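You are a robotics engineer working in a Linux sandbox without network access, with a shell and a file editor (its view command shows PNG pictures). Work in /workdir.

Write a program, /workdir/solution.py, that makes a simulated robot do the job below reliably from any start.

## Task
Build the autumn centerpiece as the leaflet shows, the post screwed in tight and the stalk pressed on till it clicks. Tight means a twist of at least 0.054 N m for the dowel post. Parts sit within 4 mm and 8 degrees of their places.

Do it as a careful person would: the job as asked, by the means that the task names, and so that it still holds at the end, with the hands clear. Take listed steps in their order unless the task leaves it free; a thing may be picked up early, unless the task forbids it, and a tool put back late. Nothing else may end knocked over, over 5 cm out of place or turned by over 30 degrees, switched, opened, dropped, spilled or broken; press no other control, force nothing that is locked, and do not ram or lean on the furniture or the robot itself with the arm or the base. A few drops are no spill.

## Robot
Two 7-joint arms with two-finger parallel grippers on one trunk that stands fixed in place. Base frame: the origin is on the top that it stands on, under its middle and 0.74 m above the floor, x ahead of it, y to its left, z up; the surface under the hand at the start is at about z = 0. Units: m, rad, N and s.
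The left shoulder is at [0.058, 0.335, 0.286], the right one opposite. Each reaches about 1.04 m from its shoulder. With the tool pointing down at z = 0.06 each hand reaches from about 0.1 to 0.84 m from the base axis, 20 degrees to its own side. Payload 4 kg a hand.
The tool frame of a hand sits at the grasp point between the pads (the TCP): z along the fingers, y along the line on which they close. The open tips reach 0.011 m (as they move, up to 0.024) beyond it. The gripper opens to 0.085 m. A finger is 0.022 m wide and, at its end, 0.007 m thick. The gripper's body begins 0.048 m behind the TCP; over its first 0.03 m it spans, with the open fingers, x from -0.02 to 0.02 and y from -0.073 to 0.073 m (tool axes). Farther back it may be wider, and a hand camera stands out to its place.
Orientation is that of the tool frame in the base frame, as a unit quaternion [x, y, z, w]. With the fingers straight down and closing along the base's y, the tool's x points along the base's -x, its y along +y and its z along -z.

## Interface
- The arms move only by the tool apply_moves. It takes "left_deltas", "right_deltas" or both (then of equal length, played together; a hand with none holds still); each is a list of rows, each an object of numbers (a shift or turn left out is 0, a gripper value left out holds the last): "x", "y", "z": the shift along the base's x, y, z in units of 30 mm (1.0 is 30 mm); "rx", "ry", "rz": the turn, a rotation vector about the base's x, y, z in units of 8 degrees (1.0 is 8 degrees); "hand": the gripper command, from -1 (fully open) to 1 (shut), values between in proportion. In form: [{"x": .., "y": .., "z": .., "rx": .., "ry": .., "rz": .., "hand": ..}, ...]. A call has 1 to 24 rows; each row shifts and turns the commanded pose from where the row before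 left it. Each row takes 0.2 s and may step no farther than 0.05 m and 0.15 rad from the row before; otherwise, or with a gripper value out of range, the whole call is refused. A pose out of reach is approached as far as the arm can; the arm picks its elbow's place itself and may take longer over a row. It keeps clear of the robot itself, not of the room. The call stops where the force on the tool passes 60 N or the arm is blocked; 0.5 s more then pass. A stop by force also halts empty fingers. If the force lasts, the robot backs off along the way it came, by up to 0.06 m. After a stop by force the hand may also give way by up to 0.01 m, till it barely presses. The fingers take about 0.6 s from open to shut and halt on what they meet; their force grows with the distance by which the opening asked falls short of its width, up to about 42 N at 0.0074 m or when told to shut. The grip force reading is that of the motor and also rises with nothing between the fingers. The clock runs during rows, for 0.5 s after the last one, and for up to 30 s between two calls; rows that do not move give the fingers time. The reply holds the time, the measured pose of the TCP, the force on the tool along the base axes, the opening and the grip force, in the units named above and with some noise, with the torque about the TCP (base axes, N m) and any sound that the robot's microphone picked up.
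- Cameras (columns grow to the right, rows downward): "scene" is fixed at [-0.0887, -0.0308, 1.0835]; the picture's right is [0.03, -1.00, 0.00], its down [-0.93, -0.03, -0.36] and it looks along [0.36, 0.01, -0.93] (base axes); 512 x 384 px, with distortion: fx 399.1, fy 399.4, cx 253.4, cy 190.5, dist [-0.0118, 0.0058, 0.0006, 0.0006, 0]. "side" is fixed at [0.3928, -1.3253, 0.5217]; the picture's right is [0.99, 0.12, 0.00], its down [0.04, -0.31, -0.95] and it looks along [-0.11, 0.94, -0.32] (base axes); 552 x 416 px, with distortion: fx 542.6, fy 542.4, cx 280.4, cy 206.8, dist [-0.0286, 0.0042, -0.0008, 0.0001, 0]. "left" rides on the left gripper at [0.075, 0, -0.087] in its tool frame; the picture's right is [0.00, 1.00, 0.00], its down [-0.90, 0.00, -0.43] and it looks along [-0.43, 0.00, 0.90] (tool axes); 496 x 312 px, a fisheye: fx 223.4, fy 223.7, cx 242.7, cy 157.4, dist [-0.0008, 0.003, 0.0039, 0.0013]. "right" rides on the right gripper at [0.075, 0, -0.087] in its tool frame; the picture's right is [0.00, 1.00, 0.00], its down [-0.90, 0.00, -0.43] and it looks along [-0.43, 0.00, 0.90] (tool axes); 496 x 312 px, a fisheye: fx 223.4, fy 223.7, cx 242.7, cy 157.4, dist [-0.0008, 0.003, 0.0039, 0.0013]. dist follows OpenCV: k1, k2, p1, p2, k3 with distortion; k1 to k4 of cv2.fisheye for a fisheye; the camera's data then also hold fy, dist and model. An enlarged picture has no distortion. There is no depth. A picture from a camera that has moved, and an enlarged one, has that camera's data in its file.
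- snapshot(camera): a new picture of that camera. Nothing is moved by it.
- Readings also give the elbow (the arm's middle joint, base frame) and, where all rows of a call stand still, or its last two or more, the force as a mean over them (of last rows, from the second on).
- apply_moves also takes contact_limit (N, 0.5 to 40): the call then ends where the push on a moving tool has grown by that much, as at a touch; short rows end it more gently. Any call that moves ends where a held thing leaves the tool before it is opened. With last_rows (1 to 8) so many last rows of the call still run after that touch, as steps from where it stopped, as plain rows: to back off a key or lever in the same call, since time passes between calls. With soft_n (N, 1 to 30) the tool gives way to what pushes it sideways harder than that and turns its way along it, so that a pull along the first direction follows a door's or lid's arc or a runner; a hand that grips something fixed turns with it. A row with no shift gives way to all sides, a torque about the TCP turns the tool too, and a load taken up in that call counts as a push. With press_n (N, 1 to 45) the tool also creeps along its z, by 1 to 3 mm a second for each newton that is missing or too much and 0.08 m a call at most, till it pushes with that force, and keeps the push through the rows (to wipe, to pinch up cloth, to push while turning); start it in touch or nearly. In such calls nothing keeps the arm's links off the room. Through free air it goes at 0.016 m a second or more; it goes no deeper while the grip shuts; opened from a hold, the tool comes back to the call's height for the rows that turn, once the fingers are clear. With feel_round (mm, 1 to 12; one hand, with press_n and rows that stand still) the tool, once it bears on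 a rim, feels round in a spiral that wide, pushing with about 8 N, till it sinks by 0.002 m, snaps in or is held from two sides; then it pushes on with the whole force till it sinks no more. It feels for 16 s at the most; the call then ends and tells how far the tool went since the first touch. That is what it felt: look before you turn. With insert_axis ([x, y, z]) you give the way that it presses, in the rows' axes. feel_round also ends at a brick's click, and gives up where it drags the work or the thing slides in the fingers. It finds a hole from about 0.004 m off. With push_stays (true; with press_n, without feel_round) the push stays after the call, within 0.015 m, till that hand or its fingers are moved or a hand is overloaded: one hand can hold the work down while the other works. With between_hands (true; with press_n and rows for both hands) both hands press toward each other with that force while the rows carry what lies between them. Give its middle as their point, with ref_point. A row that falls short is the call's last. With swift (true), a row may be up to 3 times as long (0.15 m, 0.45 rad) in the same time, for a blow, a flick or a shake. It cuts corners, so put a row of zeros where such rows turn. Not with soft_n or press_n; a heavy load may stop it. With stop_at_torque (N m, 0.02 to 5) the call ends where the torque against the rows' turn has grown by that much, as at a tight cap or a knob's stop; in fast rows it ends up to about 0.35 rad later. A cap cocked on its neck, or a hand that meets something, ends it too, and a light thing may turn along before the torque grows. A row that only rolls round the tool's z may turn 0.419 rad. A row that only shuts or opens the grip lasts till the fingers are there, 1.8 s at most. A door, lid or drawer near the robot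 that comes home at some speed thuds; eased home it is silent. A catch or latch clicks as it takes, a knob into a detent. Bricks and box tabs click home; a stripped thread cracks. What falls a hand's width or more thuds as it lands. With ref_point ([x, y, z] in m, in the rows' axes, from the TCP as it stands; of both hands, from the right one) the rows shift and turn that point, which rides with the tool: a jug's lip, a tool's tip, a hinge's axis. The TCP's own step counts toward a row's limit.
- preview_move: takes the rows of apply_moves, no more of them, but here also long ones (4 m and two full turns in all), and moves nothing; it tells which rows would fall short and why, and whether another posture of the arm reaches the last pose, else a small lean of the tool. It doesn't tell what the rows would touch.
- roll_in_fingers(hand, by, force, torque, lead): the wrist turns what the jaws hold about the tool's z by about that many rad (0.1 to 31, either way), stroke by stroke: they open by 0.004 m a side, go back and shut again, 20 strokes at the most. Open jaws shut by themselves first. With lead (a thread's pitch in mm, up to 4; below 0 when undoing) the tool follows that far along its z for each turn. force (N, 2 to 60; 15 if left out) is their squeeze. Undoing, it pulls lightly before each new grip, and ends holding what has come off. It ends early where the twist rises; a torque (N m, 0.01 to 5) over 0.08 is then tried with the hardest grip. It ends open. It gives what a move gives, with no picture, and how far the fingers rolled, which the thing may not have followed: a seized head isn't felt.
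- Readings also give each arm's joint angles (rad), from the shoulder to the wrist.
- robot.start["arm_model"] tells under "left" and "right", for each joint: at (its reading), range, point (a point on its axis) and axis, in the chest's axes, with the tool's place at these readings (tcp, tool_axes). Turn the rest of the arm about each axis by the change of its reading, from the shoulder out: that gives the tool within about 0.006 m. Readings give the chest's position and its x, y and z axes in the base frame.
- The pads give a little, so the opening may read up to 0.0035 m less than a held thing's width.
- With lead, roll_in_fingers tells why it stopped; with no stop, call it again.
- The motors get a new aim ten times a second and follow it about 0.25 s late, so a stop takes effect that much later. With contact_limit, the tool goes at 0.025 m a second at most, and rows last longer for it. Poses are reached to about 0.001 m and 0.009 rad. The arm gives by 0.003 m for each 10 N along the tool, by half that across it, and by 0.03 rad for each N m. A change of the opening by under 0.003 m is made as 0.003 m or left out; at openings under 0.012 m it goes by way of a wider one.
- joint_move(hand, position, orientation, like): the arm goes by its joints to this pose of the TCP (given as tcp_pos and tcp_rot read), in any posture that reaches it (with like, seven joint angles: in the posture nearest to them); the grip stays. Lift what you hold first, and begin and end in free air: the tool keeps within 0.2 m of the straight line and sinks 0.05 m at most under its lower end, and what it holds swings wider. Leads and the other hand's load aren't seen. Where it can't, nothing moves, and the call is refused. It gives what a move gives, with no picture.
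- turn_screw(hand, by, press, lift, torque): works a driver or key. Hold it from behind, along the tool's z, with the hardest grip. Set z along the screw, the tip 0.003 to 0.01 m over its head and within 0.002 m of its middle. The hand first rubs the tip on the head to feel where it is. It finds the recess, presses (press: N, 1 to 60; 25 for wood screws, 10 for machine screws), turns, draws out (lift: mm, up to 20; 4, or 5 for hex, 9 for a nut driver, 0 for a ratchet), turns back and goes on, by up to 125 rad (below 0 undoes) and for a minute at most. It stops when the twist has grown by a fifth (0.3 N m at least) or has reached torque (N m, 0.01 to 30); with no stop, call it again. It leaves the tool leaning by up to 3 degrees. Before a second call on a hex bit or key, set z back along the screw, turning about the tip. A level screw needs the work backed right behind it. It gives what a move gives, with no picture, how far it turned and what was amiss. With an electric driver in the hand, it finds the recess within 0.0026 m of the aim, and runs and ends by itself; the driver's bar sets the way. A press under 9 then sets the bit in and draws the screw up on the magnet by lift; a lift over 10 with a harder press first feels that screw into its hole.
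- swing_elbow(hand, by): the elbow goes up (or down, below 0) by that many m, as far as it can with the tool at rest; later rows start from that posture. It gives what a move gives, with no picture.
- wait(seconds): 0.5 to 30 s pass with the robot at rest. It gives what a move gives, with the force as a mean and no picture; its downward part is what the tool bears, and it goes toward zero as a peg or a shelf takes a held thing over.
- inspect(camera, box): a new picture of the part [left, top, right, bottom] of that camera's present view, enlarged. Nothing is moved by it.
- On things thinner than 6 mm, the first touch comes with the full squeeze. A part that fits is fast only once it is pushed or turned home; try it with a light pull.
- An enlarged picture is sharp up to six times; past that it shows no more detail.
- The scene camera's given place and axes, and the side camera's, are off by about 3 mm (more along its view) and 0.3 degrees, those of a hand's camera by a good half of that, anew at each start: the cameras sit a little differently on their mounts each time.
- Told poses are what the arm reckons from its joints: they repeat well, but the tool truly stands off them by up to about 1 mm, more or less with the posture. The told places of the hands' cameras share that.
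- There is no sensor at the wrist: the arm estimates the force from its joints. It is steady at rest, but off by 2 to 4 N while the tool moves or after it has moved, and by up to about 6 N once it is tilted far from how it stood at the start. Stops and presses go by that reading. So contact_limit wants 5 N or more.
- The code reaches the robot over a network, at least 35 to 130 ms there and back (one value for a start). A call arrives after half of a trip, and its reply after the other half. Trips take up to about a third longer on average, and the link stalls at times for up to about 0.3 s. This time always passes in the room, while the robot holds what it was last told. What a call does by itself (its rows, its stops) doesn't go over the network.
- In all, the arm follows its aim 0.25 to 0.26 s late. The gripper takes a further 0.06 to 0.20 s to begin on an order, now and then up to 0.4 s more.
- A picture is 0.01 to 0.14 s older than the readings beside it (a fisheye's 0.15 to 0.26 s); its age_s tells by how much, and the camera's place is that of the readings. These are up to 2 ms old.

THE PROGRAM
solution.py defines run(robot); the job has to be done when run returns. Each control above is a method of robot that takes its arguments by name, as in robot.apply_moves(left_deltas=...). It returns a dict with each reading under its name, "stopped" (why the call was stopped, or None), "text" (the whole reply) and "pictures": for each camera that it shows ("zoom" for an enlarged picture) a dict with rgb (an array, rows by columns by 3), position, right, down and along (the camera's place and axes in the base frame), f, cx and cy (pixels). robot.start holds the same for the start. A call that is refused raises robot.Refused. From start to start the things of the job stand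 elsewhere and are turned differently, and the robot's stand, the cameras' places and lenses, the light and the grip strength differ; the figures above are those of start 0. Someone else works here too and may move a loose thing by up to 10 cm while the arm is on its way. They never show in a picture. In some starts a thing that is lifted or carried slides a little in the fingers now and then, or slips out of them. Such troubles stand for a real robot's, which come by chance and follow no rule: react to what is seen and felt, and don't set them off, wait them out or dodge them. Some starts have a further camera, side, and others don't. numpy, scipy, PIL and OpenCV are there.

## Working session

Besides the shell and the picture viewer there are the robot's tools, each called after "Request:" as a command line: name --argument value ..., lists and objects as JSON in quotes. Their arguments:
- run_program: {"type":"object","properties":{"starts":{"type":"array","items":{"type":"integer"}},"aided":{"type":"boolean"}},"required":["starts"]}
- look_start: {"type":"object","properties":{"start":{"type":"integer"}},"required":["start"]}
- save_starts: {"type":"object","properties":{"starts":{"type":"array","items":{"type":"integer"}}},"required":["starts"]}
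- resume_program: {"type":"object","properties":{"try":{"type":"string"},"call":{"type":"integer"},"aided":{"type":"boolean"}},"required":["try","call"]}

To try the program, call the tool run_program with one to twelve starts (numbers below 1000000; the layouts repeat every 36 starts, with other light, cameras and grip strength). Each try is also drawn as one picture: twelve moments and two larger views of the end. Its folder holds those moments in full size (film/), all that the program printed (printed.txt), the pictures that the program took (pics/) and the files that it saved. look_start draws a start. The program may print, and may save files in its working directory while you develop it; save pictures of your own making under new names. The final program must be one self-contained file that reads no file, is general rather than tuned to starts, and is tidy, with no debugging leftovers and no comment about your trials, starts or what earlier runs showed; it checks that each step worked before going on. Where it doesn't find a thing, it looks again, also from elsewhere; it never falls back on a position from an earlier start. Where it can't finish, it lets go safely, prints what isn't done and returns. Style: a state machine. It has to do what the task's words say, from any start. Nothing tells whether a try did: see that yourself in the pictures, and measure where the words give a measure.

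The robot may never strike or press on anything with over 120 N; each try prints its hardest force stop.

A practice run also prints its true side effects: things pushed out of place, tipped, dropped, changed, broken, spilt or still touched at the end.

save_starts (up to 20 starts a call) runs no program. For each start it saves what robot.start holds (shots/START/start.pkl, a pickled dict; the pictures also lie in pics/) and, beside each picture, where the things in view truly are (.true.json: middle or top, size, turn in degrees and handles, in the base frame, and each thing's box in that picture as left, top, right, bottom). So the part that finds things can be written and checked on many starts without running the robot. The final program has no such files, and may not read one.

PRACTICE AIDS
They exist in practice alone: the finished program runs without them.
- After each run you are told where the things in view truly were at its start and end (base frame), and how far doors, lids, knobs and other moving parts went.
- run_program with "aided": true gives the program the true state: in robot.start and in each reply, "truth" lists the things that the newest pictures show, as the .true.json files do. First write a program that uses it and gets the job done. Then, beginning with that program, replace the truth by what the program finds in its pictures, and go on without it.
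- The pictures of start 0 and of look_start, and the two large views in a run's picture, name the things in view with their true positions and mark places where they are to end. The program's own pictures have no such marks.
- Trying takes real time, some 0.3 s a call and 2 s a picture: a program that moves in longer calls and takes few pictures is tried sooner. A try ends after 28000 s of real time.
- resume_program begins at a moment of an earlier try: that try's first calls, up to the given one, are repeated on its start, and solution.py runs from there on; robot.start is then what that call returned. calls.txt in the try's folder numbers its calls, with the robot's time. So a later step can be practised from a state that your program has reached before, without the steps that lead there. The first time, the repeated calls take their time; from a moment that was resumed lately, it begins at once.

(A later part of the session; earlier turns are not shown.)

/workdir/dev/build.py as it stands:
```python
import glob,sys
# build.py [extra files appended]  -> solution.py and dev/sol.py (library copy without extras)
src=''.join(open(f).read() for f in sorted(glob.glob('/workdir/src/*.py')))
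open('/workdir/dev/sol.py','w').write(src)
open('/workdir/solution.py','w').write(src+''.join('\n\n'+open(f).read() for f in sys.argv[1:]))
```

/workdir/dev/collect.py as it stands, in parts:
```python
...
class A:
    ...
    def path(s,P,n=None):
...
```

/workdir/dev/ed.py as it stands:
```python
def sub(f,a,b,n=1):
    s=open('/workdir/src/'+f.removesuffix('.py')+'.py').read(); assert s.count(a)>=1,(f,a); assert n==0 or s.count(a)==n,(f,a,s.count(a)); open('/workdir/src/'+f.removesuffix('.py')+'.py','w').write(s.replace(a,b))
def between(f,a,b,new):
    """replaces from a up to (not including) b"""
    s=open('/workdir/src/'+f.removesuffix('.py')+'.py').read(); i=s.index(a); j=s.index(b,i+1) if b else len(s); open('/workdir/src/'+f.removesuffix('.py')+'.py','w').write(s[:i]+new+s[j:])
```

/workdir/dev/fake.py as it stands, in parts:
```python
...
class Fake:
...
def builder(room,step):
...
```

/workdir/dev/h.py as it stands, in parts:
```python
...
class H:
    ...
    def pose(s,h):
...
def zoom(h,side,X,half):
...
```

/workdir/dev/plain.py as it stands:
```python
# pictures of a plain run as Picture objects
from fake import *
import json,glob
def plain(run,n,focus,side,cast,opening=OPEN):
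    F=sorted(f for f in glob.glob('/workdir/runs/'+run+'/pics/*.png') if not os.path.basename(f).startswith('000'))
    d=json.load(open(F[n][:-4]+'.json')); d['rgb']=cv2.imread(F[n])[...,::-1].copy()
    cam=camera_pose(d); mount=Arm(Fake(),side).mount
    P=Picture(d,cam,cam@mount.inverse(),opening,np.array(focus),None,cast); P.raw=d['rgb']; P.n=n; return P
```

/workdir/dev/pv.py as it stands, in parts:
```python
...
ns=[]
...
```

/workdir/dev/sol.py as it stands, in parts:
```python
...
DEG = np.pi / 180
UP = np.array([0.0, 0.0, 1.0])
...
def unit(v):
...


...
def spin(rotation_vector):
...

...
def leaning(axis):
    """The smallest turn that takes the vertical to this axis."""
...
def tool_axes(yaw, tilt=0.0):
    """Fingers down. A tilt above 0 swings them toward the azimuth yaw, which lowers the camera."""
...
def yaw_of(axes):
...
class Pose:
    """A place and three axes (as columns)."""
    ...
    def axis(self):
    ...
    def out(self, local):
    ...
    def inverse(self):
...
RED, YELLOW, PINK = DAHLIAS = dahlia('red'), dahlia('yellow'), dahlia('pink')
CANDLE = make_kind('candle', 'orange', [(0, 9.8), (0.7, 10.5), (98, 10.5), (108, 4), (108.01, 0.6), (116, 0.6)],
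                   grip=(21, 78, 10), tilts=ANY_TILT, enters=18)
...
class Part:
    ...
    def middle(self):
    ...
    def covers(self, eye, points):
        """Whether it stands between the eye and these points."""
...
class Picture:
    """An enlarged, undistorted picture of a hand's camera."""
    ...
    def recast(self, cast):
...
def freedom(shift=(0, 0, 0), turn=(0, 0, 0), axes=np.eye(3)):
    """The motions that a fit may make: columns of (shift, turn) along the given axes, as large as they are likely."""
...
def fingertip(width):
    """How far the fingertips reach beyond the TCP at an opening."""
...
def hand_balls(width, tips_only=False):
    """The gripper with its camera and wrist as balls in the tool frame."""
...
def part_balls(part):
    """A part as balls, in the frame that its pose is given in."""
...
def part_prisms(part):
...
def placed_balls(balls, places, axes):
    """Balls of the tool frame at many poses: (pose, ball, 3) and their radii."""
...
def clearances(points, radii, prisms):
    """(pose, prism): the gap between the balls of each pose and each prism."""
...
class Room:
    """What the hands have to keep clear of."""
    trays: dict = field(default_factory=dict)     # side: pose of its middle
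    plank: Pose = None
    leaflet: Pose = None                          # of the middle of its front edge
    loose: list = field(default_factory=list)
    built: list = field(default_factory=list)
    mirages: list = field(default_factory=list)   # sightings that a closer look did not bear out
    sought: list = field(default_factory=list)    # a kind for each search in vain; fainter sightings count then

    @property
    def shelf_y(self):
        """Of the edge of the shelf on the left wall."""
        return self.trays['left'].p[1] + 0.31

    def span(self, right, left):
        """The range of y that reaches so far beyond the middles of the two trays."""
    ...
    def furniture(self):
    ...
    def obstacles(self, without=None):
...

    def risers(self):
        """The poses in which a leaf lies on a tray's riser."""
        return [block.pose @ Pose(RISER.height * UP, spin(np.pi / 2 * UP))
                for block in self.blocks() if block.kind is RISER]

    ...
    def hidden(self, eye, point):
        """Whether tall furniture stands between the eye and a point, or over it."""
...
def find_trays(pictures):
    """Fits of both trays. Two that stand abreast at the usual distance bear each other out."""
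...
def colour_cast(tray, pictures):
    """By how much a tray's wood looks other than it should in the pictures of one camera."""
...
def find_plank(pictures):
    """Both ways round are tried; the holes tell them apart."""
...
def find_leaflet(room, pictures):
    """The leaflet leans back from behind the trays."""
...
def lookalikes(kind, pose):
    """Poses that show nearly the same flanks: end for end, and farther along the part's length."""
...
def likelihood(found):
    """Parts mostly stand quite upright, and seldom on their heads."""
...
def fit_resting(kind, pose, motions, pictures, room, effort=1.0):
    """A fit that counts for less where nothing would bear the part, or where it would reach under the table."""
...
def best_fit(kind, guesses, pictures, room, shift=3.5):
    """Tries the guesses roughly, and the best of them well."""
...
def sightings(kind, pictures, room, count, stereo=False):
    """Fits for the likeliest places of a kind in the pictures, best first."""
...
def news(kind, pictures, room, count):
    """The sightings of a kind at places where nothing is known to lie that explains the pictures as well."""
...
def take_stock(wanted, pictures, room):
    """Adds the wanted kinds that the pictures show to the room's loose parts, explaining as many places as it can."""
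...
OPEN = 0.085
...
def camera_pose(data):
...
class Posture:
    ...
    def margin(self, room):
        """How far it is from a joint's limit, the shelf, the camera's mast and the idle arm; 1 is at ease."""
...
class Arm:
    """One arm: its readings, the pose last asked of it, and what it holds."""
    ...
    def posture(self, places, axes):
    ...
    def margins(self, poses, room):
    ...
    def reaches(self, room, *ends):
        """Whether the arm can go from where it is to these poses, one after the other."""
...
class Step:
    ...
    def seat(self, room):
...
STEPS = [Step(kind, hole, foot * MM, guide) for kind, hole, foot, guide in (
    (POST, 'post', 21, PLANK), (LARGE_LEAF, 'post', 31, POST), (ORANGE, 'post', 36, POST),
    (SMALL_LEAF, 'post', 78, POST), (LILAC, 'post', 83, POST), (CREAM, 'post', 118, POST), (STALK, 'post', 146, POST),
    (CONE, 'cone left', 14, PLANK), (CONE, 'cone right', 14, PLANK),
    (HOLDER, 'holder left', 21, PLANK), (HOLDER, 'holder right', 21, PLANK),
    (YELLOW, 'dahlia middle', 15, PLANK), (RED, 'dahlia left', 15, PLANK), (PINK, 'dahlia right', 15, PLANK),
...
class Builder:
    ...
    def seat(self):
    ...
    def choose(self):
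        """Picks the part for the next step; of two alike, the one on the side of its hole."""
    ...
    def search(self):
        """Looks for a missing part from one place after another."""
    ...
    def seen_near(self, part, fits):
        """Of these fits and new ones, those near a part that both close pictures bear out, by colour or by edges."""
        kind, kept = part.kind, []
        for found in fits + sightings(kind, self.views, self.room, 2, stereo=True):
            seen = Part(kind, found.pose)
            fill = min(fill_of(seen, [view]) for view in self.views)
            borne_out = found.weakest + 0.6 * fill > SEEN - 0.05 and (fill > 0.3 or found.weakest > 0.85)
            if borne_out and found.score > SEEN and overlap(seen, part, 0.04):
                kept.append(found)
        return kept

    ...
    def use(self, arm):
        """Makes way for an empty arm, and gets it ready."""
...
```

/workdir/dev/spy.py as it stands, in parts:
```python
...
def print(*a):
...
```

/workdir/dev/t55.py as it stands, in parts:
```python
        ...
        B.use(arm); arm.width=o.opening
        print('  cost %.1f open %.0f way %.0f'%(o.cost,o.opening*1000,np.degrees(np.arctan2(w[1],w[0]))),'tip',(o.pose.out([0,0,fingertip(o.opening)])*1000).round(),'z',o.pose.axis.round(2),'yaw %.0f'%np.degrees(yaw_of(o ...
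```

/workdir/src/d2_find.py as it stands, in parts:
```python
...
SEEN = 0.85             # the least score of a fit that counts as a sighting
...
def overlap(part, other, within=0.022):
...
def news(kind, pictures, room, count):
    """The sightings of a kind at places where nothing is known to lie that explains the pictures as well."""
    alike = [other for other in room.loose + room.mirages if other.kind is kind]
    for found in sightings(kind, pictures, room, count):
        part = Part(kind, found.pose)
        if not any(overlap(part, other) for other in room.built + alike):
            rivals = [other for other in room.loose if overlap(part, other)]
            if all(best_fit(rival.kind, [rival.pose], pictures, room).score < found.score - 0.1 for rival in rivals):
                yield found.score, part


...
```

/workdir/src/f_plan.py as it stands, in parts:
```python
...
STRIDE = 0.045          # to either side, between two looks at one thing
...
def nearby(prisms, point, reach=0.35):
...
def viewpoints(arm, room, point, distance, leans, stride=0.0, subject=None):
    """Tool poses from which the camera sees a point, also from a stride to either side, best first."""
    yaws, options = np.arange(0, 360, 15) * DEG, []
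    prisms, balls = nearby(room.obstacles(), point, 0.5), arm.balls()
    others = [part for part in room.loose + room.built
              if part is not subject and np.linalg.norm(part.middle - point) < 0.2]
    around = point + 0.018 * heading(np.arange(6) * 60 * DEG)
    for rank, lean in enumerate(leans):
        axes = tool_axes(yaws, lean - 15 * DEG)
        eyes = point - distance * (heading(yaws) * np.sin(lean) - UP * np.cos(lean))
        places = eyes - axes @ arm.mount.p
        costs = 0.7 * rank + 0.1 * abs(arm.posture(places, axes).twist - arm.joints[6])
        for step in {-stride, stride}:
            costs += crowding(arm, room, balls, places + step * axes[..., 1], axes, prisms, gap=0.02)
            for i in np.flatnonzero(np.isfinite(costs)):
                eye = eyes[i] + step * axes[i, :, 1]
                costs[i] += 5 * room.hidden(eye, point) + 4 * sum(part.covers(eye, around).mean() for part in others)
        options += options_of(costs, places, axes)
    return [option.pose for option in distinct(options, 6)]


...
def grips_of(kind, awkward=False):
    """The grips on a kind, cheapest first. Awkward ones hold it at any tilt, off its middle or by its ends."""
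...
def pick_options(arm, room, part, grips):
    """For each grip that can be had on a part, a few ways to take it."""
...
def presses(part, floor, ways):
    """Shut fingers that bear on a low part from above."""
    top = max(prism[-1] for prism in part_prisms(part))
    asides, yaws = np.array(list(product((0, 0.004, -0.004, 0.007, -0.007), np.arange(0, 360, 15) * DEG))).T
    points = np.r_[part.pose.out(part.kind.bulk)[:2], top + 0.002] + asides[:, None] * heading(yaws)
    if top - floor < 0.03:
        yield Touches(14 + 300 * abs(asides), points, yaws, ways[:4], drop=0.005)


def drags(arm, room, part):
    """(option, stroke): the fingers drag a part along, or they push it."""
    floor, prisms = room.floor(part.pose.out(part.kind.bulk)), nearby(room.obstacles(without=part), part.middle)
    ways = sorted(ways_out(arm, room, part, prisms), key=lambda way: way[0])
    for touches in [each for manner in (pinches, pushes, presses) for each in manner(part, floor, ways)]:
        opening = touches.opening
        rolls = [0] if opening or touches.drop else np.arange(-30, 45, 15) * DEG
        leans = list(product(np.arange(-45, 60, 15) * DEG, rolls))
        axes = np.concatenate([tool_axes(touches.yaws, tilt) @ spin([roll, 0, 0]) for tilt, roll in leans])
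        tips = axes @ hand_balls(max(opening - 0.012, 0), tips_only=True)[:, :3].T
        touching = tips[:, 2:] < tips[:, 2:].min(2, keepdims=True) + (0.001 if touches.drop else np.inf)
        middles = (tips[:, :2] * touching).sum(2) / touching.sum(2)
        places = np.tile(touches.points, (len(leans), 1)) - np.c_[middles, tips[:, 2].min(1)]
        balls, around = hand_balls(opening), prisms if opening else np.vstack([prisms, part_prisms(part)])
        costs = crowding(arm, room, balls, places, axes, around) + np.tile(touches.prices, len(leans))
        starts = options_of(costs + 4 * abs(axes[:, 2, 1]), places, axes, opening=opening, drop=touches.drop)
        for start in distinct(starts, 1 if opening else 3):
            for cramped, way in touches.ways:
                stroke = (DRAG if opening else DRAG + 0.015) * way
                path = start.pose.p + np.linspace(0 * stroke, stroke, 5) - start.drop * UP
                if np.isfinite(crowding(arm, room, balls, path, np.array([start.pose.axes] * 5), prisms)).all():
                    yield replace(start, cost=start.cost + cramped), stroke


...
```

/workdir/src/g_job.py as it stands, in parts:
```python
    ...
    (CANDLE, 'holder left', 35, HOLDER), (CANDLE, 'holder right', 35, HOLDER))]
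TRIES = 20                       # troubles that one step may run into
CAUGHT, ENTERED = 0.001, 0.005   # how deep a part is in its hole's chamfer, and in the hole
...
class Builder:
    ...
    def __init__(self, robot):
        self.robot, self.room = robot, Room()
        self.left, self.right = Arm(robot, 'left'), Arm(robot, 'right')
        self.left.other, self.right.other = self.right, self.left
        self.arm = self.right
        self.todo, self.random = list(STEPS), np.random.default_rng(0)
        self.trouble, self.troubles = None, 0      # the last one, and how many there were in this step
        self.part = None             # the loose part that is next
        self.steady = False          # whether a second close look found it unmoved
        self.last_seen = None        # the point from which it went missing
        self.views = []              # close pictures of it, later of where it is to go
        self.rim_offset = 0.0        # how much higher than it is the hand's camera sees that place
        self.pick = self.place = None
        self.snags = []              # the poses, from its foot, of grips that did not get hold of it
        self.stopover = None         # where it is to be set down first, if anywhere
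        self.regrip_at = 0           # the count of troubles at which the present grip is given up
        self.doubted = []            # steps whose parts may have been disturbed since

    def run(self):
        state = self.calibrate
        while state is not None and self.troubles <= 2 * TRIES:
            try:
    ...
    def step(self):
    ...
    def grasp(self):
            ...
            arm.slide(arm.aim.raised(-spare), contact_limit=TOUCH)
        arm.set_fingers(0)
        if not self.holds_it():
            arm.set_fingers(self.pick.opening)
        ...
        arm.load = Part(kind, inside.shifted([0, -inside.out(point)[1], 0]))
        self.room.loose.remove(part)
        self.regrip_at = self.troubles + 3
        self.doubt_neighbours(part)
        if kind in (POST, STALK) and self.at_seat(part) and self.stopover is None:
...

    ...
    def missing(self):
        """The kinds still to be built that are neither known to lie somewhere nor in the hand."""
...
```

```bash
cd /workdir; python3 dev/pv.py 043_start212 204,205,207,208,209,210,211,212,213,218,224,227,228,240,243,244,256,258,261,262,265,270,271,276 6; sed -n 850,960p runs/043_start212/calls.txt | awk '{printf "%s:%s:%s ", $1,$2,substr($4,1,4)}'
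```

```text
309
850:1450.0:appl 851:1450.3:prev 852:1451.8:wait 853:1452.8:appl 854:1453.0:prev 855:1456.2:appl 856:1459.1:appl 857:1459.2:insp 858:1462.0:appl 859:1462.0:insp 860:1466.2:insp 861:1474.8:appl 862:1477.3:appl 863:1478.1:appl 864:1478.3:prev 865:1479.1:appl 866:1480.8:wait 867:1481.7:appl 868:1481.9:prev 869:1485.1:appl 870:1488.1:appl 871:1488.2:insp 872:1490.9:appl 873:1491.0:insp 874:1494.7:insp 875:1501.8:appl 876:1504.4:appl 877:1505.2:appl 878:1506.1:appl 879:1506.4:prev 880:1510.1:appl 881:1513.7:appl 882:1517.2:appl 883:1520.6:appl 884:1524.1:appl 885:1529.1:appl 886:1529.9:appl 887:1533.2:appl 888:1534.0:appl 889:1535.5:wait 890:1537.3:appl 891:1540.9:appl 892:1544.2:appl 893:1547.6:appl 894:1551.0:appl 895:1554.1:appl 896:1554.2:prev 897:1557.2:appl 898:1560.0:appl 899:1560.0:insp 900:1563.2:appl 901:1563.3:insp 902:1567.8:insp 903:1573.9:appl 904:1574.0:prev 905:1577.4:appl 906:1580.6:appl 907:1585.8:appl 908:1586.5:appl 909:1589.5:appl 910:1590.2:appl 911:1591.8:wait 912:1592.9:appl 913:1593.1:prev 914:1596.3:appl 915:1599.5:appl 916:1599.5:insp 917:1602.5:appl 918:1602.5:insp 919:1603.2:insp 920:1604.9:wait 921:1605.8:appl 922:1606.0:prev 923:1608.4:appl 924:1610.7:appl 925:1610.8:insp 926:1611.6:prev 927:1615.2:appl 928:1615.2:insp 929:1618.4:appl 930:1618.5:insp 931:1618.9:insp 932:1620.5:wait 933:1621.5:appl 934:1621.6:prev 935:1624.6:appl 936:1627.6:appl 937:1630.5:appl 938:1630.6:insp 939:1631.5:prev 940:1635.2:appl 941:1638.7:appl 942:1638.8:insp 943:1642.0:appl 944:1642.0:insp 945:1648.8:insp 946:1657.5:appl 947:1660.2:appl 948:1660.6:prev 949:1661.1:prev 950:1665.1:appl 951:1668.5:appl 952:1669.8:swin 953:1673.2:appl 954:1676.3:appl 955:1679.5:appl 956:1679.6:insp 957:1681.3:wait 958:1683.3:appl 959:1687.0:appl 960:1690.3:appl 
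```

View /workdir/m.png

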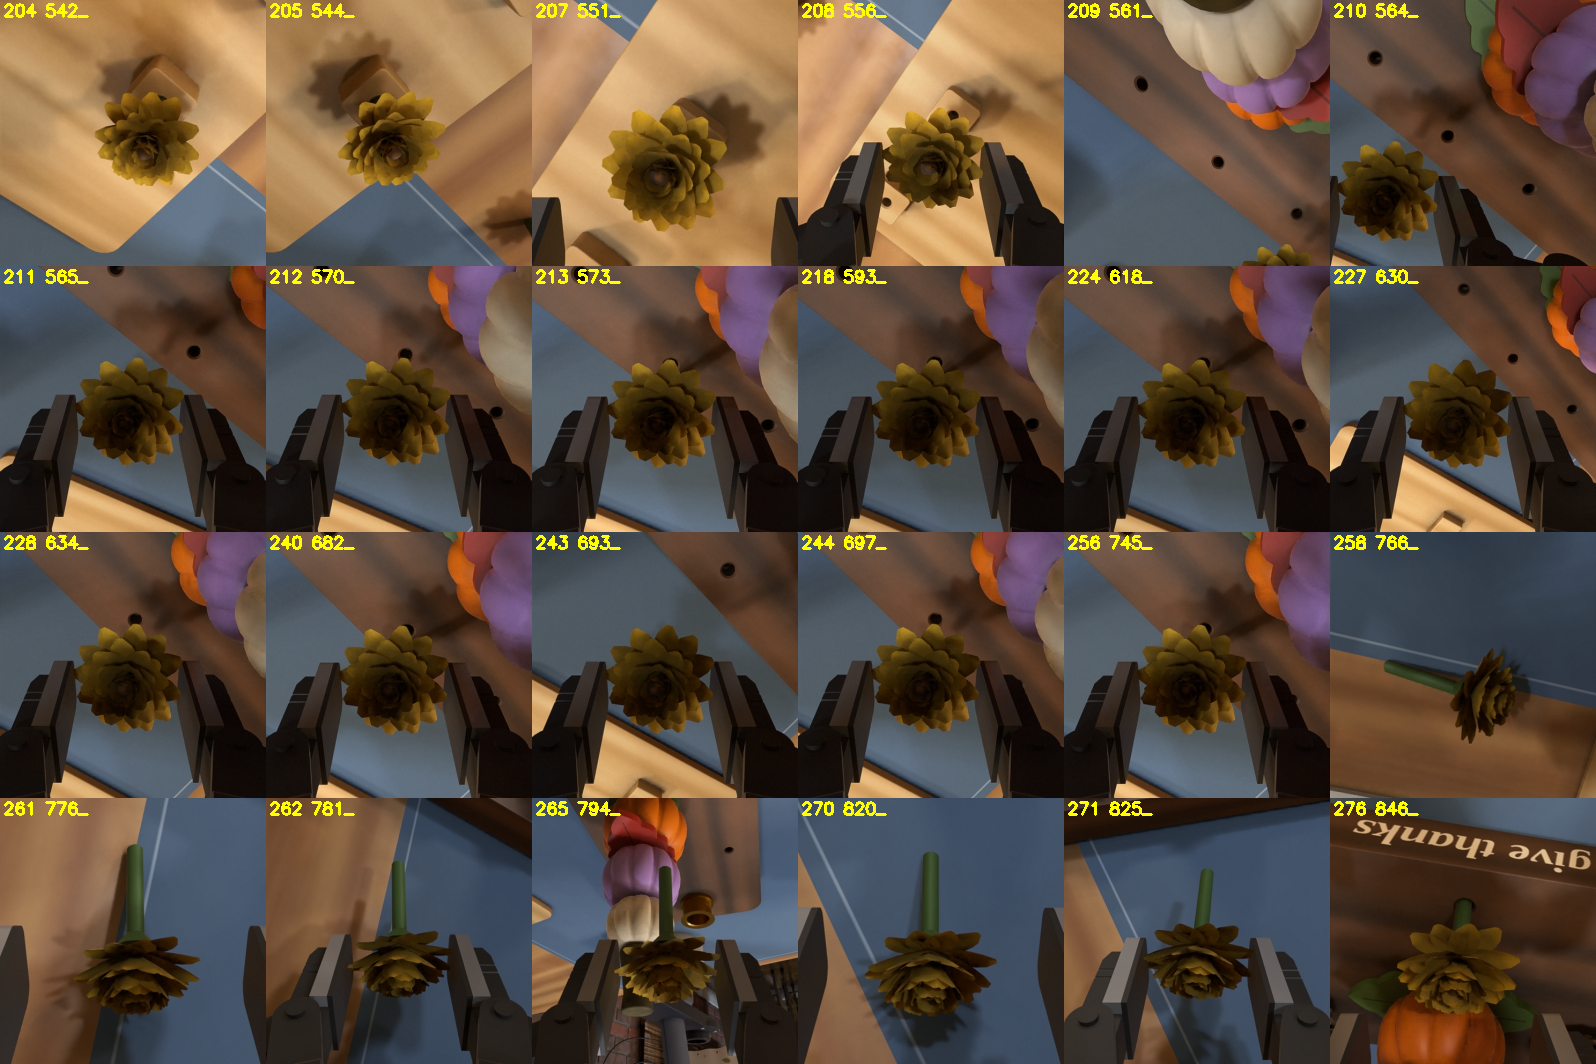

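```bash
cd /workdir/dev; cat > t61.py <<'EOF'
from plain import *
def files(run): return {int(os.path.basename(f).split('_')[0]):f for f in glob.glob('/workdir/runs/'+run+'/pics/*zoom.png')}
def load(run,call,side,focus=None,cast=0.0,opening=OPEN):
    f=files(run)[call]; d=json.load(open(f[:-4]+'.json')); d['rgb']=cv2.imread(f)[...,::-1].copy()
    cam=camera_pose(d); mount=Arm(Fake(),side).mount
    if focus is None:
        sight=cam.axes@[0,-0.3,1]; focus=cam.p+sight*(0.03-cam.p[2])/sight[2]
    P=Picture(d,cam,cam@mount.inverse(),opening,np.array(focus),None,cast); P.n=call; return P
def survey(run,stock=True):
    c='/tmp/sv_%s.pkl'%run
    F=files(run); calls=sorted(F)[4:]; calls=[c for c in calls[:12] if c+1 in F and c+2 not in F or c-1 in F and c-2 not in F and abs(json.load(open(F[c][:-4]+'.json'))['position'][2]-0.47)<0.01]
    shots={'left':[],'right':[]}
    for n in calls:
        d=json.load(open(F[n][:-4]+'.json'))
        if abs(d['position'][2]-0.47)>0.01: continue
        side='left' if d['right'][0]<0 else 'right'; shots[side].append(load(run,n,side))
    pictures=shots['left']+shots['right']; trays=find_trays(pictures); casts={}
    for s in shots:
        casts[s]=colour_cast(trays[s].pose,shots[s])
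        for p in shots[s]: p.recast(casts[s])
    room=Room(); trays,plank=find_trays(pictures),find_plank(pictures)
    room.trays,room.plank={s:f.pose for s,f in trays.items()},plank.pose; room.leaflet=find_leaflet(room,pictures)
    if stock: take_stock([s.kind for s in STEPS],pictures,room)
    return room,casts
def say(t,f,k): print(t,'%.2f+%.2f like %.2f'%(f.support,f.fill,likelihood(f)),(f.pose.out(k.bulk)*1000).round(1),'foot',(f.pose.p*1000).round(1),'tilt %.0f'%np.degrees(np.arccos(f.pose.axis[2])))
if __name__=='__main__':
    run='043_start212'; room,casts=survey(run)
    for p in room.loose: print(p.kind.name,p.middle.round(3),'tilt %.0f'%np.degrees(np.arccos(p.pose.axis[2])))
    part=[p for p in room.loose if p.kind is YELLOW][0]; pt=part.pose.out(YELLOW.bulk)
    views=[load(run,c,'right',pt,casts['right']) for c in (542,544)]
    f=best_fit(YELLOW,[part.pose],views,room); say('own',f,YELLOW)
    for g in sightings(YELLOW,views,room,2,stereo=True): say('sight',g,YELLOW)
    say('upright',fit_resting(YELLOW,Pose([0.202,-0.43,0.009]),freedom((2,2,2),(0.5,0.5,0)),views,room),YELLOW)
    say('alike',best_fit(YELLOW,lookalikes(YELLOW,f.pose),views,room),YELLOW)
EOF
python3 t61.py
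```

```text
post [0.39 0.18 0.08] tilt 1
large leaf [0.29 0.14 0.02] tilt 0
orange pumpkin [0.18 0.09 0.03] tilt 0
small leaf [ 0.3  -0.37  0.02] tilt 0
lilac pumpkin [ 0.21 -0.37  0.02] tilt 1
cream pumpkin [0.27 0.28 0.02] tilt 0
stalk [ 0.37 -0.44  0.01] tilt 98
cone [0.34 0.26 0.04] tilt 0
cone [ 0.36 -0.55  0.03] tilt 1
holder [ 0.47 -0.4   0.01] tilt 89
holder [0.   0.1  0.02] tilt 0
yellow dahlia [ 0.2  -0.43  0.04] tilt 0
red dahlia [0.18 0.4  0.01] tilt 68
pink dahlia [ 0.07 -0.44  0.03] tilt 0
candle [ 0.4  -0.48  0.07] tilt 0
candle [0.39 0.25 0.07] tilt 1
own 1.14+0.86 like 1.80 [ 200.4 -431.6   56.7] foot [ 200.4 -431.6    9.2] tilt 0
sight 1.38+0.84 like 1.94 [ 201.6 -432.7   57.6] foot [ 175.  -405.4   29.2] tilt 53
upright 1.15+0.85 like 1.81 [ 200.5 -431.5   56.8] foot [ 200.5 -431.5    9.2] tilt 0
alike 1.16+0.86 like 1.81 [ 200.5 -431.6   56.9] foot [ 199.9 -430.7    9.4] tilt 1
```

```bash
cd /workdir/dev; cat > t62.py <<'EOF'
from t61 import *
run='043_start212'; room,casts=survey(run)
part=[p for p in room.loose if p.kind is RED][0]; pt=part.pose.out(RED.bulk)
room.loose=[p for p in room.loose if p.kind in (RED,PINK,CANDLE)]
room.built=[Part(s.kind,s.seat(room)) for s in STEPS[:12]]
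pickle.dump((room.trays,room.plank,room.leaflet),open('/tmp/r212.pkl','wb'))
print(room.trays['left'].p,room.furniture()[-13])
B=builder(room,'red dahlia at dahlia left'); B.part=part
for a,b in((850,852),(865,867),(893,895),(922,924)):
    views=[load(run,c,'left',pt,casts['left']) for c in (a,b)]
    f=best_fit(RED,[part.pose],views,room); f=max(f,best_fit(RED,lookalikes(RED,f.pose),views,room),key=likelihood); say('own',f,RED); part.pose=f.pose; print(repr(f.pose.p),repr(f.pose.axis))
    for arm in (B.left,B.right):
        D=sorted(drags(arm,room,part),key=lambda d:d[0].cost); print(arm.side,len(D))
        for o,w in D[:6]:
            B.use(arm); arm.width=o.opening
            print('  cost %.1f open %.0f drop %.0f way %.0f'%(o.cost,o.opening*1000,o.drop*1000,np.degrees(np.arctan2(w[1],w[0]))),'tip',(o.pose.out([0,0,fingertip(o.opening)])*1000).round(),'z',o.pose.axis.round(2),'yaw %.0f'%np.degrees(yaw_of(o.pose.axes)),arm.reaches(room,o.pose))
EOF
python3 t62.py; python3 - <<'EOF'
import glob,os
print(sorted(int(os.path.basename(f).split('_')[0]) for f in glob.glob('/workdir/runs/043_start212/pics/*zoom.png'))[-75:])
EOF
grep -n "start212\|^84[0-9]" /workdir/runs/043_start212/calls.txt | head
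```

```text
[0.3  0.18 0.  ] [np.float64(0.29653222179093724), np.float64(-0.37027629950473273), np.float64(1.8192785421472145e-05), np.float64(0.012), np.float64(0.012), np.float64(0.0010000000000000009), np.float64(0.018000000000000002)]
own 1.62+0.92 like 2.21 [186.1 386.8  19.6] foot [183.8 431.5   3.3] tilt 70
array([0.18, 0.43, 0.  ]) array([ 0.05, -0.94,  0.34])
left 0
right 2
  cost 39.3 open 0 drop 0 way -80 tip [179. 425.  25.] z [-0.04  0.25 -0.97] yaw -170 False
  cost 43.6 open 0 drop 0 way -100 tip [193. 426.  25.] z [ 0.04  0.25 -0.97] yaw 170 True
own 1.59+0.92 like 2.18 [186.  387.1  19.3] foot [183.6 431.8   3.1] tilt 70
array([0.18, 0.43, 0.  ]) array([ 0.05, -0.94,  0.34])
left 0
right 2
  cost 39.3 open 0 drop 0 way -80 tip [179. 426.  25.] z [-0.04  0.25 -0.97] yaw -170 False
  cost 43.7 open 0 drop 0 way -100 tip [193. 426.  25.] z [ 0.04  0.25 -0.97] yaw 170 True
own 1.62+0.91 like 2.20 [185.6 387.6  18.7] foot [183.4 432.3   2.5] tilt 70
array([0.18, 0.43, 0.  ]) array([ 0.05, -0.94,  0.34])
left 0
right 2
  cost 39.3 open 0 drop 0 way -80 tip [179. 426.  24.] z [-0.04  0.25 -0.97] yaw -170 False
  cost 44.2 open 0 drop 0 way -100 tip [193. 427.  24.] z [ 0.04  0.25 -0.97] yaw 170 True
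own 1.61+0.92 like 2.20 [186.3 386.1  20.5] foot [183.9 430.7   4.2] tilt 70
array([0.18, 0.43, 0.  ]) array([ 0.05, -0.94,  0.34])
left 0
right 2
  cost 39.2 open 0 drop 0 way -80 tip [179. 425.  26.] z [-0.04  0.25 -0.97] yaw -170 False
  cost 43.4 open 0 drop 0 way -100 tip [193. 425.  26.] z [ 0.04  0.25 -0.97] yaw 170 True
[1040, 1044, 1048, 1051, 1055, 1059, 1062, 1069, 1077, 1079, 1080, 1085, 1088, 1091, 1095, 1099, 1103, 1106, 1111, 1117, 1120, 1127, 1130, 1134, 1138, 1141, 1144, 1148, 1152, 1155, 1164, 1167, 1170, 1173, 1178, 1181, 1182, 1187, 1190, 1193, 1196, 1198, 1199, 1206, 1209, 1212, 1216, 1220, 1224, 1227, 1232, 1238, 1241, 1247, 1251, 1254, 1258, 1263, 1265, 1266, 1277, 1279, 1280, 1289, 1291, 1292, 1301, 1303, 1304, 1322, 1324, 1325, 1334, 1336, 1337]
840:840 1424.4 s preview_move
841:841 1427.6 s apply_moves
842:842 1430.5 s apply_moves
843:843 1430.6 s inspect
844:844 1433.3 s apply_moves
845:845 1433.4 s inspect
846:846 1437.7 s inspect
847:847 1445.7 s apply_moves
848:848 1448.3 s apply_moves
849:849 1449.0 s apply_moves
```

```bash
cd /workdir/dev; cat > /tmp/e6.py <<'EOF'
from ed import *
sub('f_plan','''                costs[i] += 5 * room.hidden(eye, point) + 4 * sum(part.covers(eye, around).mean() for part in others)
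''','''                costs[i] += 4 * sum(part.covers(eye, around).mean() for part in others)
                if room.hidden(eye, point):
                    costs[i] += 5 if subject is None else np.inf
''')
sub('f_plan','''        leans = list(product(np.arange(-45, 60, 15) * DEG, rolls))
''','''        leans = list(product(np.arange(-60, 75, 15) * DEG, rolls))
''')
sub('f_plan','    if top - floor < 0.03:','    if top - floor < 0.045:')
EOF
PYTHONPATH=. python3 /tmp/e6.py; cd ..; python3 dev/build.py; cd dev; cat > t63.py <<'EOF'
from t61 import *
room=Room(); room.trays,room.plank,room.leaflet=pickle.load(open('/tmp/r212.pkl','rb'))
room.built=[Part(s.kind,s.seat(room)) for s in STEPS[:12]]
for pose in (Pose([0.1838,0.4315,0.0033],leaning(unit([0.05,-0.94,0.34]))),Pose([0.167,0.363,0.062],spin([np.pi,0,0]))):
    part=Part(RED,pose); room.loose=[part]
    B=builder(room,'red dahlia at dahlia left'); B.part=part; pt=pose.out(RED.bulk)
    for d in (0.18,0.28):
        for arm in (B.left,B.right):
            V=viewpoints(arm,room,pt,d+RED.size,np.array([30,15,42,0])*DEG,STRIDE,part); print('views',d,arm.side,[((v.out(arm.mount.p)-pt)*1000).round() for v in V[:3]])
    for arm in (B.left,B.right):
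        P=list(pick_options(arm,room,part,grips_of(RED,awkward=True))); print('picks',arm.side,len(P),[(round(p[0].cost,1),p[0].pose.axis.round(2)) for p in sorted(P,key=lambda p:p[0].cost)[:3]])
        t=time.time(); D=sorted(drags(arm,room,part),key=lambda d:d[0].cost); print(arm.side,len(D),time.time()-t)
        for o,w in D[:7]:
            B.use(arm); arm.width=o.opening
            print('  cost %.1f open %.0f drop %.0f way %.0f'%(o.cost,o.opening*1000,o.drop*1000,np.degrees(np.arctan2(w[1],w[0]))),'tip',(o.pose.out([0,0,fingertip(o.opening)])*1000).round(),'z',o.pose.axis.round(2),'yaw %.0f'%np.degrees(yaw_of(o.pose.axes)),arm.reaches(room,o.pose),'margin %.2f'%arm.margins([o.pose],room)[0])
EOF
python3 t63.py
```

```text
views 0.18 left []
views 0.18 right []
views 0.28 left [array([  54., -201.,  231.]), array([ 57.,  57., 300.]), array([ 78.,  21., 300.])]
views 0.28 right []
picks left 0 []
left 0 3.2587766647338867
picks right 0 []
right 2 0.9623799324035645
  cost 38.1 open 0 drop 0 way -80 tip [179. 425.  25.] z [-0.04  0.25 -0.97] yaw -170 False margin 0.36
  cost 42.3 open 0 drop 0 way -100 tip [193. 426.  25.] z [ 0.04  0.25 -0.97] yaw 170 True margin -0.02
views 0.18 left []
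views 0.18 right []
views 0.28 left [array([ 110., -110.,  269.]), array([  54., -201.,  231.]), array([ 78.,  21., 300.])]
views 0.28 right [array([  54., -201.,  231.])]
picks left 1 [(np.float64(38.0), array([-0.09,  0.7 , -0.71]))]
left 0 4.089576959609985
picks right 2 [(np.float64(30.4), array([-0.09,  0.7 , -0.71])), (np.float64(30.7), array([-0.09,  0.7 , -0.71]))]
right 1 1.639927625656128
  cost 48.3 open 0 drop 0 way -80 tip [159. 411.  24.] z [-0.15  0.53 -0.84] yaw -132 False margin -0.08
```

```bash
cd /workdir/dev; cat > t64.py <<'EOF'
from t61 import *
room=Room(); room.trays,room.plank,room.leaflet=pickle.load(open('/tmp/r212.pkl','rb'))
room.built=[Part(s.kind,s.seat(room)) for s in STEPS[:12]]
part=Part(RED,Pose([0.1838,0.4315,0.0033],leaning(unit([0.05,-0.94,0.34])))); room.loose=[part]
B=builder(room,'red dahlia at dahlia left'); arm=B.left
prisms=nearby(room.obstacles(without=part),part.middle); print(np.round(prisms,3))
tip=np.array([0.186,0.387,0.04])
for tilt in (45,55,65,75,-45,-55,-65,-75):
  row=[]
  for az in range(60,135,15):
    axes=tool_axes(az*DEG+(np.pi if tilt<0 else 0),tilt*DEG); p=tip-axes[:,2]*fingertip(0)+0.008*UP
    po=arm.posture(p[None],axes[None]); g=clearances(*placed_balls(hand_balls(0),p[None],axes[None]),prisms)[0]
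    li=np.r_[p[:2],p[2]+0.1]
    row.append('%d: m%.1f/%.1f d%.0f g%.0f(%d)'%(az,po.margin(room)[0],arm.posture(li[None],axes[None]).margin(room)[0],po.distance[0]*1000,g.min()*1000,g.argmin()))
  print(tilt,' | '.join(row))
EOF
python3 t64.py
```

```text
[[0.   0.   0.   0.   0.   5.   0.  ]
 [0.06 0.34 0.   0.   0.   0.05 0.28]
 [0.3  0.18 0.01 0.13 0.1  0.01 0.01]
 [0.39 0.18 0.01 0.01 0.01 0.   0.03]
 [0.39 0.25 0.01 0.02 0.02 0.   0.03]
 [0.29 0.25 0.01 0.01 0.01 0.   0.03]
 [0.2  0.25 0.01 0.01 0.01 0.   0.03]
 [0.29 0.14 0.01 0.01 0.01 0.   0.02]
 [0.39 0.44 0.   0.13 0.08 0.04 0.12]]
45 60: m-2.7/-2.0 d153 g-8(1) | 75: m-1.9/-1.3 d188 g-4(1) | 90: m-1.0/-0.5 d223 g-13(8) | 105: m-0.1/0.3 d257 g-24(8) | 120: m0.7/1.1 d288 g-32(8)
55 60: m-1.8/-1.7 d191 g-15(1) | 75: m-0.9/-0.9 d224 g-7(1) | 90: m-0.1/-0.0 d259 g-6(8) | 105: m0.8/0.8 d294 g-24(8) | 120: m1.6/1.6 d325 g-38(8)
65 60: m-0.7/-1.3 d232 g-21(1) | 75: m0.0/-0.4 d263 g-8(1) | 90: m0.9/0.5 d297 g-12(6) | 105: m1.7/1.3 d330 g-20(8) | 120: m2.5/2.2 d362 g-38(8)
75 60: m-0.2/-0.7 d275 g-24(1) | 75: m1.0/0.1 d303 g-16(2) | 90: m1.8/1.0 d335 g-23(2) | 105: m2.6/1.9 d367 g-23(2) | 120: m3.4/2.7 d397 g-35(8)
-45 60: m-2.7/-2.0 d153 g-9(1) | 75: m-1.9/-1.3 d188 g-4(1) | 90: m-1.0/-0.5 d223 g-13(8) | 105: m-0.8/-0.3 d257 g-24(8) | 120: m-1.0/-0.3 d288 g-32(8)
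-55 60: m-1.8/-1.7 d191 g-15(1) | 75: m-0.9/-1.0 d224 g-7(1) | 90: m-0.4/-0.8 d259 g-6(8) | 105: m-0.8/-0.6 d294 g-24(8) | 120: m-1.1/-0.6 d325 g-38(8)
-65 60: m-0.7/-1.3 d232 g-21(1) | 75: m0.0/-0.9 d263 g-8(1) | 90: m-0.4/-1.1 d297 g-1(8) | 105: m-0.8/-0.9 d330 g-20(8) | 120: m-1.0/-0.8 d362 g-38(8)
-75 60: m-0.2/-0.7 d275 g-24(1) | 75: m-0.2/-0.7 d303 g-8(1) | 90: m-0.5/-0.9 d335 g0(6) | 105: m-0.8/-1.1 d367 g-16(8) | 120: m-1.0/-0.9 d397 g-35(8)
```

```bash
cd /workdir/dev; cat > /tmp/e7.py <<'EOF'
from ed import *
sub('f_plan','np.arange(-60, 75, 15) * DEG, rolls','np.arange(-45, 60, 15) * DEG, rolls')
sub('f_plan','    if top - floor < 0.045:','    if top - floor < 0.03:')
sub('g_job','TRIES = 20  ','TRIES = 36  ')
# parts that went missing get a close look where they were
sub('d1_room','''    sought: list''','''    vanished: list = field(default_factory=list)  # loose parts that a later picture did not show
    sought: list''')
sub('g_job','''                    room.loose.remove(part)
        take_stock(self.missing(), [picture], room)''','''                    room.loose.remove(part)
                    room.vanished.append(part)
        take_stock(self.missing(), [picture], room)''')
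sub('g_job','''        self.stopover = None
        candidates = [part for part in self.room.loose if part.kind is self.step.kind]
        if not candidates:
            return self.search
        if self.part not in candidates:
            sides = [step.seat(self.room).p[1] for step in self.todo if step.kind is self.step.kind]
''','''        room, kind, self.stopover = self.room, self.step.kind, None
        candidates, vanished = ([part for part in parts if part.kind is kind] for parts in (room.loose, room.vanished))
        if vanished and (not candidates or self.part in room.mirages):      # it may only have been overlooked
            self.part = vanished[0]
            room.vanished.remove(self.part)
            room.loose = [part for part in room.loose if not overlap(part, self.part)] + [self.part]
        elif not candidates:
            return self.search
        elif self.part not in candidates:
            sides = [step.seat(room).p[1] for step in self.todo if step.kind is kind]
''')
sub('d2_find','''        if not any(overlap(part, other) for other in room.built + alike):
''','''        errors = sum(other.kind is kind and overlap(part, other, 0.25) for other in room.mirages)
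        if found.score > SEEN + 0.07 * min(errors - 1, 4) and not any(overlap(part, other) for other in room.built + alike):
''')
EOF
PYTHONPATH=. python3 /tmp/e7.py; grep -n "preview" spy.py | cut -c1-260; sed -n '/    def choose(self)/,/    def search/p' ../src/g_job.py; sed -n '/^def news/,/^def take_stock/p' ../src/d2_find.py
```

```text
39:            extra=[l for l in r['text'].split('\n') if l.strip() and not l.startswith(('clock','left_','right_','chest','stopped')) and not any(w in l for w in('joints allow','head pan','hardest press')) and name!='swing_elbow'] if name not in('inspect','pr
40:            if name=='preview_move' and 'fall short' in r['text']:
41:                if Spy.clock!=getattr(Spy,'pv',0): log('    preview:',r['text'][:150].replace('\n',' '),'joints',Spy.B.arm.joints,'nominal',Spy.B.arm.posture(Spy.B.arm.pose.p,Spy.B.arm.pose.axes).joints())
44:            elif r['stopped'] and name not in('preview_move','swing_elbow') or extra:
    def choose(self):
        """Picks the part for the next step; of two alike, the one on the side of its hole."""
        if not self.todo:
            return self.finish
        room, kind, self.stopover = self.room, self.step.kind, None
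        candidates, vanished = ([part for part in parts if part.kind is kind] for parts in (room.loose, room.vanished))
        if vanished and (not candidates or self.part in room.mirages):      # it may only have been overlooked
            self.part = vanished[0]
            room.vanished.remove(self.part)
            room.loose = [part for part in room.loose if not overlap(part, self.part)] + [self.part]
        elif not candidates:
            return self.search
        elif self.part not in candidates:
            sides = [step.seat(room).p[1] for step in self.todo if step.kind is kind]
            self.part = max(candidates, key=lambda part: (sides[0] - np.mean(sides)) * part.middle[1])
        return self.locate

    def search(self):
def news(kind, pictures, room, count):
    """The sightings of a kind at places where nothing is known to lie that explains the pictures as well."""
    alike = [other for other in room.loose + room.mirages if other.kind is kind]
    for found in sightings(kind, pictures, room, count):
        part = Part(kind, found.pose)
        errors = sum(other.kind is kind and overlap(part, other, 0.25) for other in room.mirages)
        if found.score > SEEN + 0.07 * min(errors - 1, 4) and not any(overlap(part, other) for other in room.built + alike):
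            rivals = [other for other in room.loose if overlap(part, other)]
            if all(best_fit(rival.kind, [rival.pose], pictures, room).score < found.score - 0.1 for rival in rivals):
                yield found.score, part


def take_stock(wanted, pictures, room):
```

```bash
cd /workdir/dev; cat > /tmp/e8.py <<'EOF'
from ed import *
between('g_job','    def choose(self):','    def search(self):','''    def choose(self):
        """Picks the part for the next step; of two alike, the one on the side of its hole."""
        if not self.todo:
            return self.finish
        room, kind, self.stopover = self.room, self.step.kind, None
        candidates = [part for part in room.loose if part.kind is kind]
        overlooked = [part for part in room.vanished if part.kind is kind
                      and not any(overlap(part, other) for other in room.loose + room.built)]
        if overlooked and (not candidates or self.part in room.mirages):
            self.part = overlooked[0]
            room.vanished.remove(self.part)
            room.loose.append(self.part)
        elif not candidates:
            return self.search
        elif self.part not in candidates:
            sides = [step.seat(room).p[1] for step in self.todo if step.kind is kind]
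            self.part = max(candidates, key=lambda part: (sides[0] - np.mean(sides)) * part.middle[1])
        return self.locate

''')
between('d2_find','def news(kind','            rivals = [other','''def news(kind, pictures, room, count):
    """The sightings of a kind at places where nothing is known to lie that explains the pictures as well.

    Where earlier sightings have come to nothing, a new one has to be the clearer.
    """
    alike = [other for other in room.loose + room.mirages if other.kind is kind]
    for found in sightings(kind, pictures, room, count):
        part = Part(kind, found.pose)
        errors = sum(other.kind is kind and overlap(part, other, 0.25) for other in room.mirages)
        clear = found.score > SEEN + 0.07 * min(errors - 1, 4)
        if clear and not any(overlap(part, other) for other in room.built + alike):
''')
sub('d1_room','''    def risers(self):''','''    def afloat(self, part):
        """Whether a part is clear of everything that could bear it."""
        others = [each for other in self.loose + self.built if other.kind is not part.kind for each in part_prisms(other)]
        balls = part_balls(part)
        return clearances(balls[None, :, :3], balls[:, 3], np.array(self.furniture() + others)).min() > 0.007

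    def risers(self):''')
sub('d1_room','''        others = [each for other in self.loose + self.built if other.kind is not part.kind for each in part_prisms(other)]
        balls = part_balls(part)
        return clearances(balls[None, :, :3], balls[:, 3], np.array(self.furniture() + others)).min() > 0.007
''','''        others = [part_prisms(other) for other in self.loose + self.built if other.kind is not part.kind]
        balls = part_balls(part)
        return clearances(balls[None, :, :3], balls[:, 3], np.vstack([self.furniture(), *others])).min() > 0.007
''')
sub('g_job','''            if borne_out and found.score > SEEN and overlap(seen, part, 0.04):
                kept.append(found)''','''            if borne_out and found.score > SEEN and overlap(seen, part, 0.04):
                kept.append(replace(found, support=found.support - 0.25 * self.room.afloat(seen)))''')
EOF
PYTHONPATH=. python3 /tmp/e8.py; grep -n "^class Fit" -B2 -A14 ../src/c_vision.py; grep -n "\.pose is \|pose is " ../src/*.py spy.py | cut -c1-170
```

```text
269-
270-@dataclass
271:class Fit:
272-    pose: Pose
273-    support: float      # how well the pictures show the expected edges, about 0 to 1
274-    weakest: float      # the same for the picture that shows them worst
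275-    fill: float = 0.0   # the share of it that has the expected colour
276-
277-    @property
278-    def score(self):
279-        return self.support + 0.6 * self.fill
280-
281-
282-def fit(edges_for, colours, pose, pivot, motions, pictures, effort=1.0):
283-    """The pose near the given one whose edges the pictures show best, by a narrowing random search."""
284-    random = np.random.default_rng(0)
285-    count, trials = motions.shape[1] + 1, int(400 * effort)
../src/d1_room.py:43:    """A part as balls, in the frame that its pose is given in."""
../src/g_job.py:636:        hidden = found.pose is guide.pose
spy.py:85:        c=[x for x in FITS if x[1].pose is p.pose][0]; log('    survey',p.kind.name,'%.2f'%c[1].score,vs_truth(p.kind,p.pose,[t for P in c[2] for t in P.truth o
```

```bash
cd /workdir; python3 dev/build.py; awk 'length>120' solution.py | head; wc -l solution.py dev/final_b.py; diff dev/final_b.py solution.py; python3 -m pyflakes solution.py 2>&1 | head
```

```text
  2513 solution.py
  2492 dev/final_b.py
  5005 total
781a782
>     vanished: list = field(default_factory=list)  # loose parts that a later picture did not show
843a845,850
>     def afloat(self, part):
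>         """Whether a part is clear of everything that could bear it."""
>         others = [part_prisms(other) for other in self.loose + self.built if other.kind is not part.kind]
>         balls = part_balls(part)
>         return clearances(balls[None, :, :3], balls[:, 3], np.vstack([self.furniture(), *others])).min() > 0.007
> 
1210c1217,1220
<     """The sightings of a kind at places where nothing is known to lie that explains the pictures as well."""
---
>     """The sightings of a kind at places where nothing is known to lie that explains the pictures as well.
> 
>     Where earlier sightings have come to nothing, a new one has to be the clearer.
>     """
1214c1224,1226
<         if not any(overlap(part, other) for other in room.built + alike):
---
>         errors = sum(other.kind is kind and overlap(part, other, 0.25) for other in room.mirages)
>         clear = found.score > SEEN + 0.07 * min(errors - 1, 4)
>         if clear and not any(overlap(part, other) for other in room.built + alike):
1627c1639,1641
<                 costs[i] += 5 * room.hidden(eye, point) + 4 * sum(part.covers(eye, around).mean() for part in others)
---
>                 costs[i] += 4 * sum(part.covers(eye, around).mean() for part in others)
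>                 if room.hidden(eye, point):
>                     costs[i] += 5 if subject is None else np.inf
1863c1877
< TRIES = 20                       # troubles that one step may run into
---
> TRIES = 36                       # troubles that one step may run into
1964,1966c1978,1986
<         self.stopover = None
<         candidates = [part for part in self.room.loose if part.kind is self.step.kind]
<         if not candidates:
---
>         room, kind, self.stopover = self.room, self.step.kind, None
>         candidates = [part for part in room.loose if part.kind is kind]
>         overlooked = [part for part in room.vanished if part.kind is kind
>                       and not any(overlap(part, other) for other in room.loose + room.built)]
>         if overlooked and (not candidates or self.part in room.mirages):
>             self.part = overlooked[0]
>             room.vanished.remove(self.part)
>             room.loose.append(self.part)
>         elif not candidates:
1968,1969c1988,1989
<         if self.part not in candidates:
<             sides = [step.seat(self.room).p[1] for step in self.todo if step.kind is self.step.kind]
---
>         elif self.part not in candidates:
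>             sides = [step.seat(room).p[1] for step in self.todo if step.kind is kind]
2313a2334
>                     room.vanished.append(part)
2324c2345
<                 kept.append(found)
---
>                 kept.append(replace(found, support=found.support - 0.25 * self.room.afloat(seen)))
python3.13: No module named pyflakes
```

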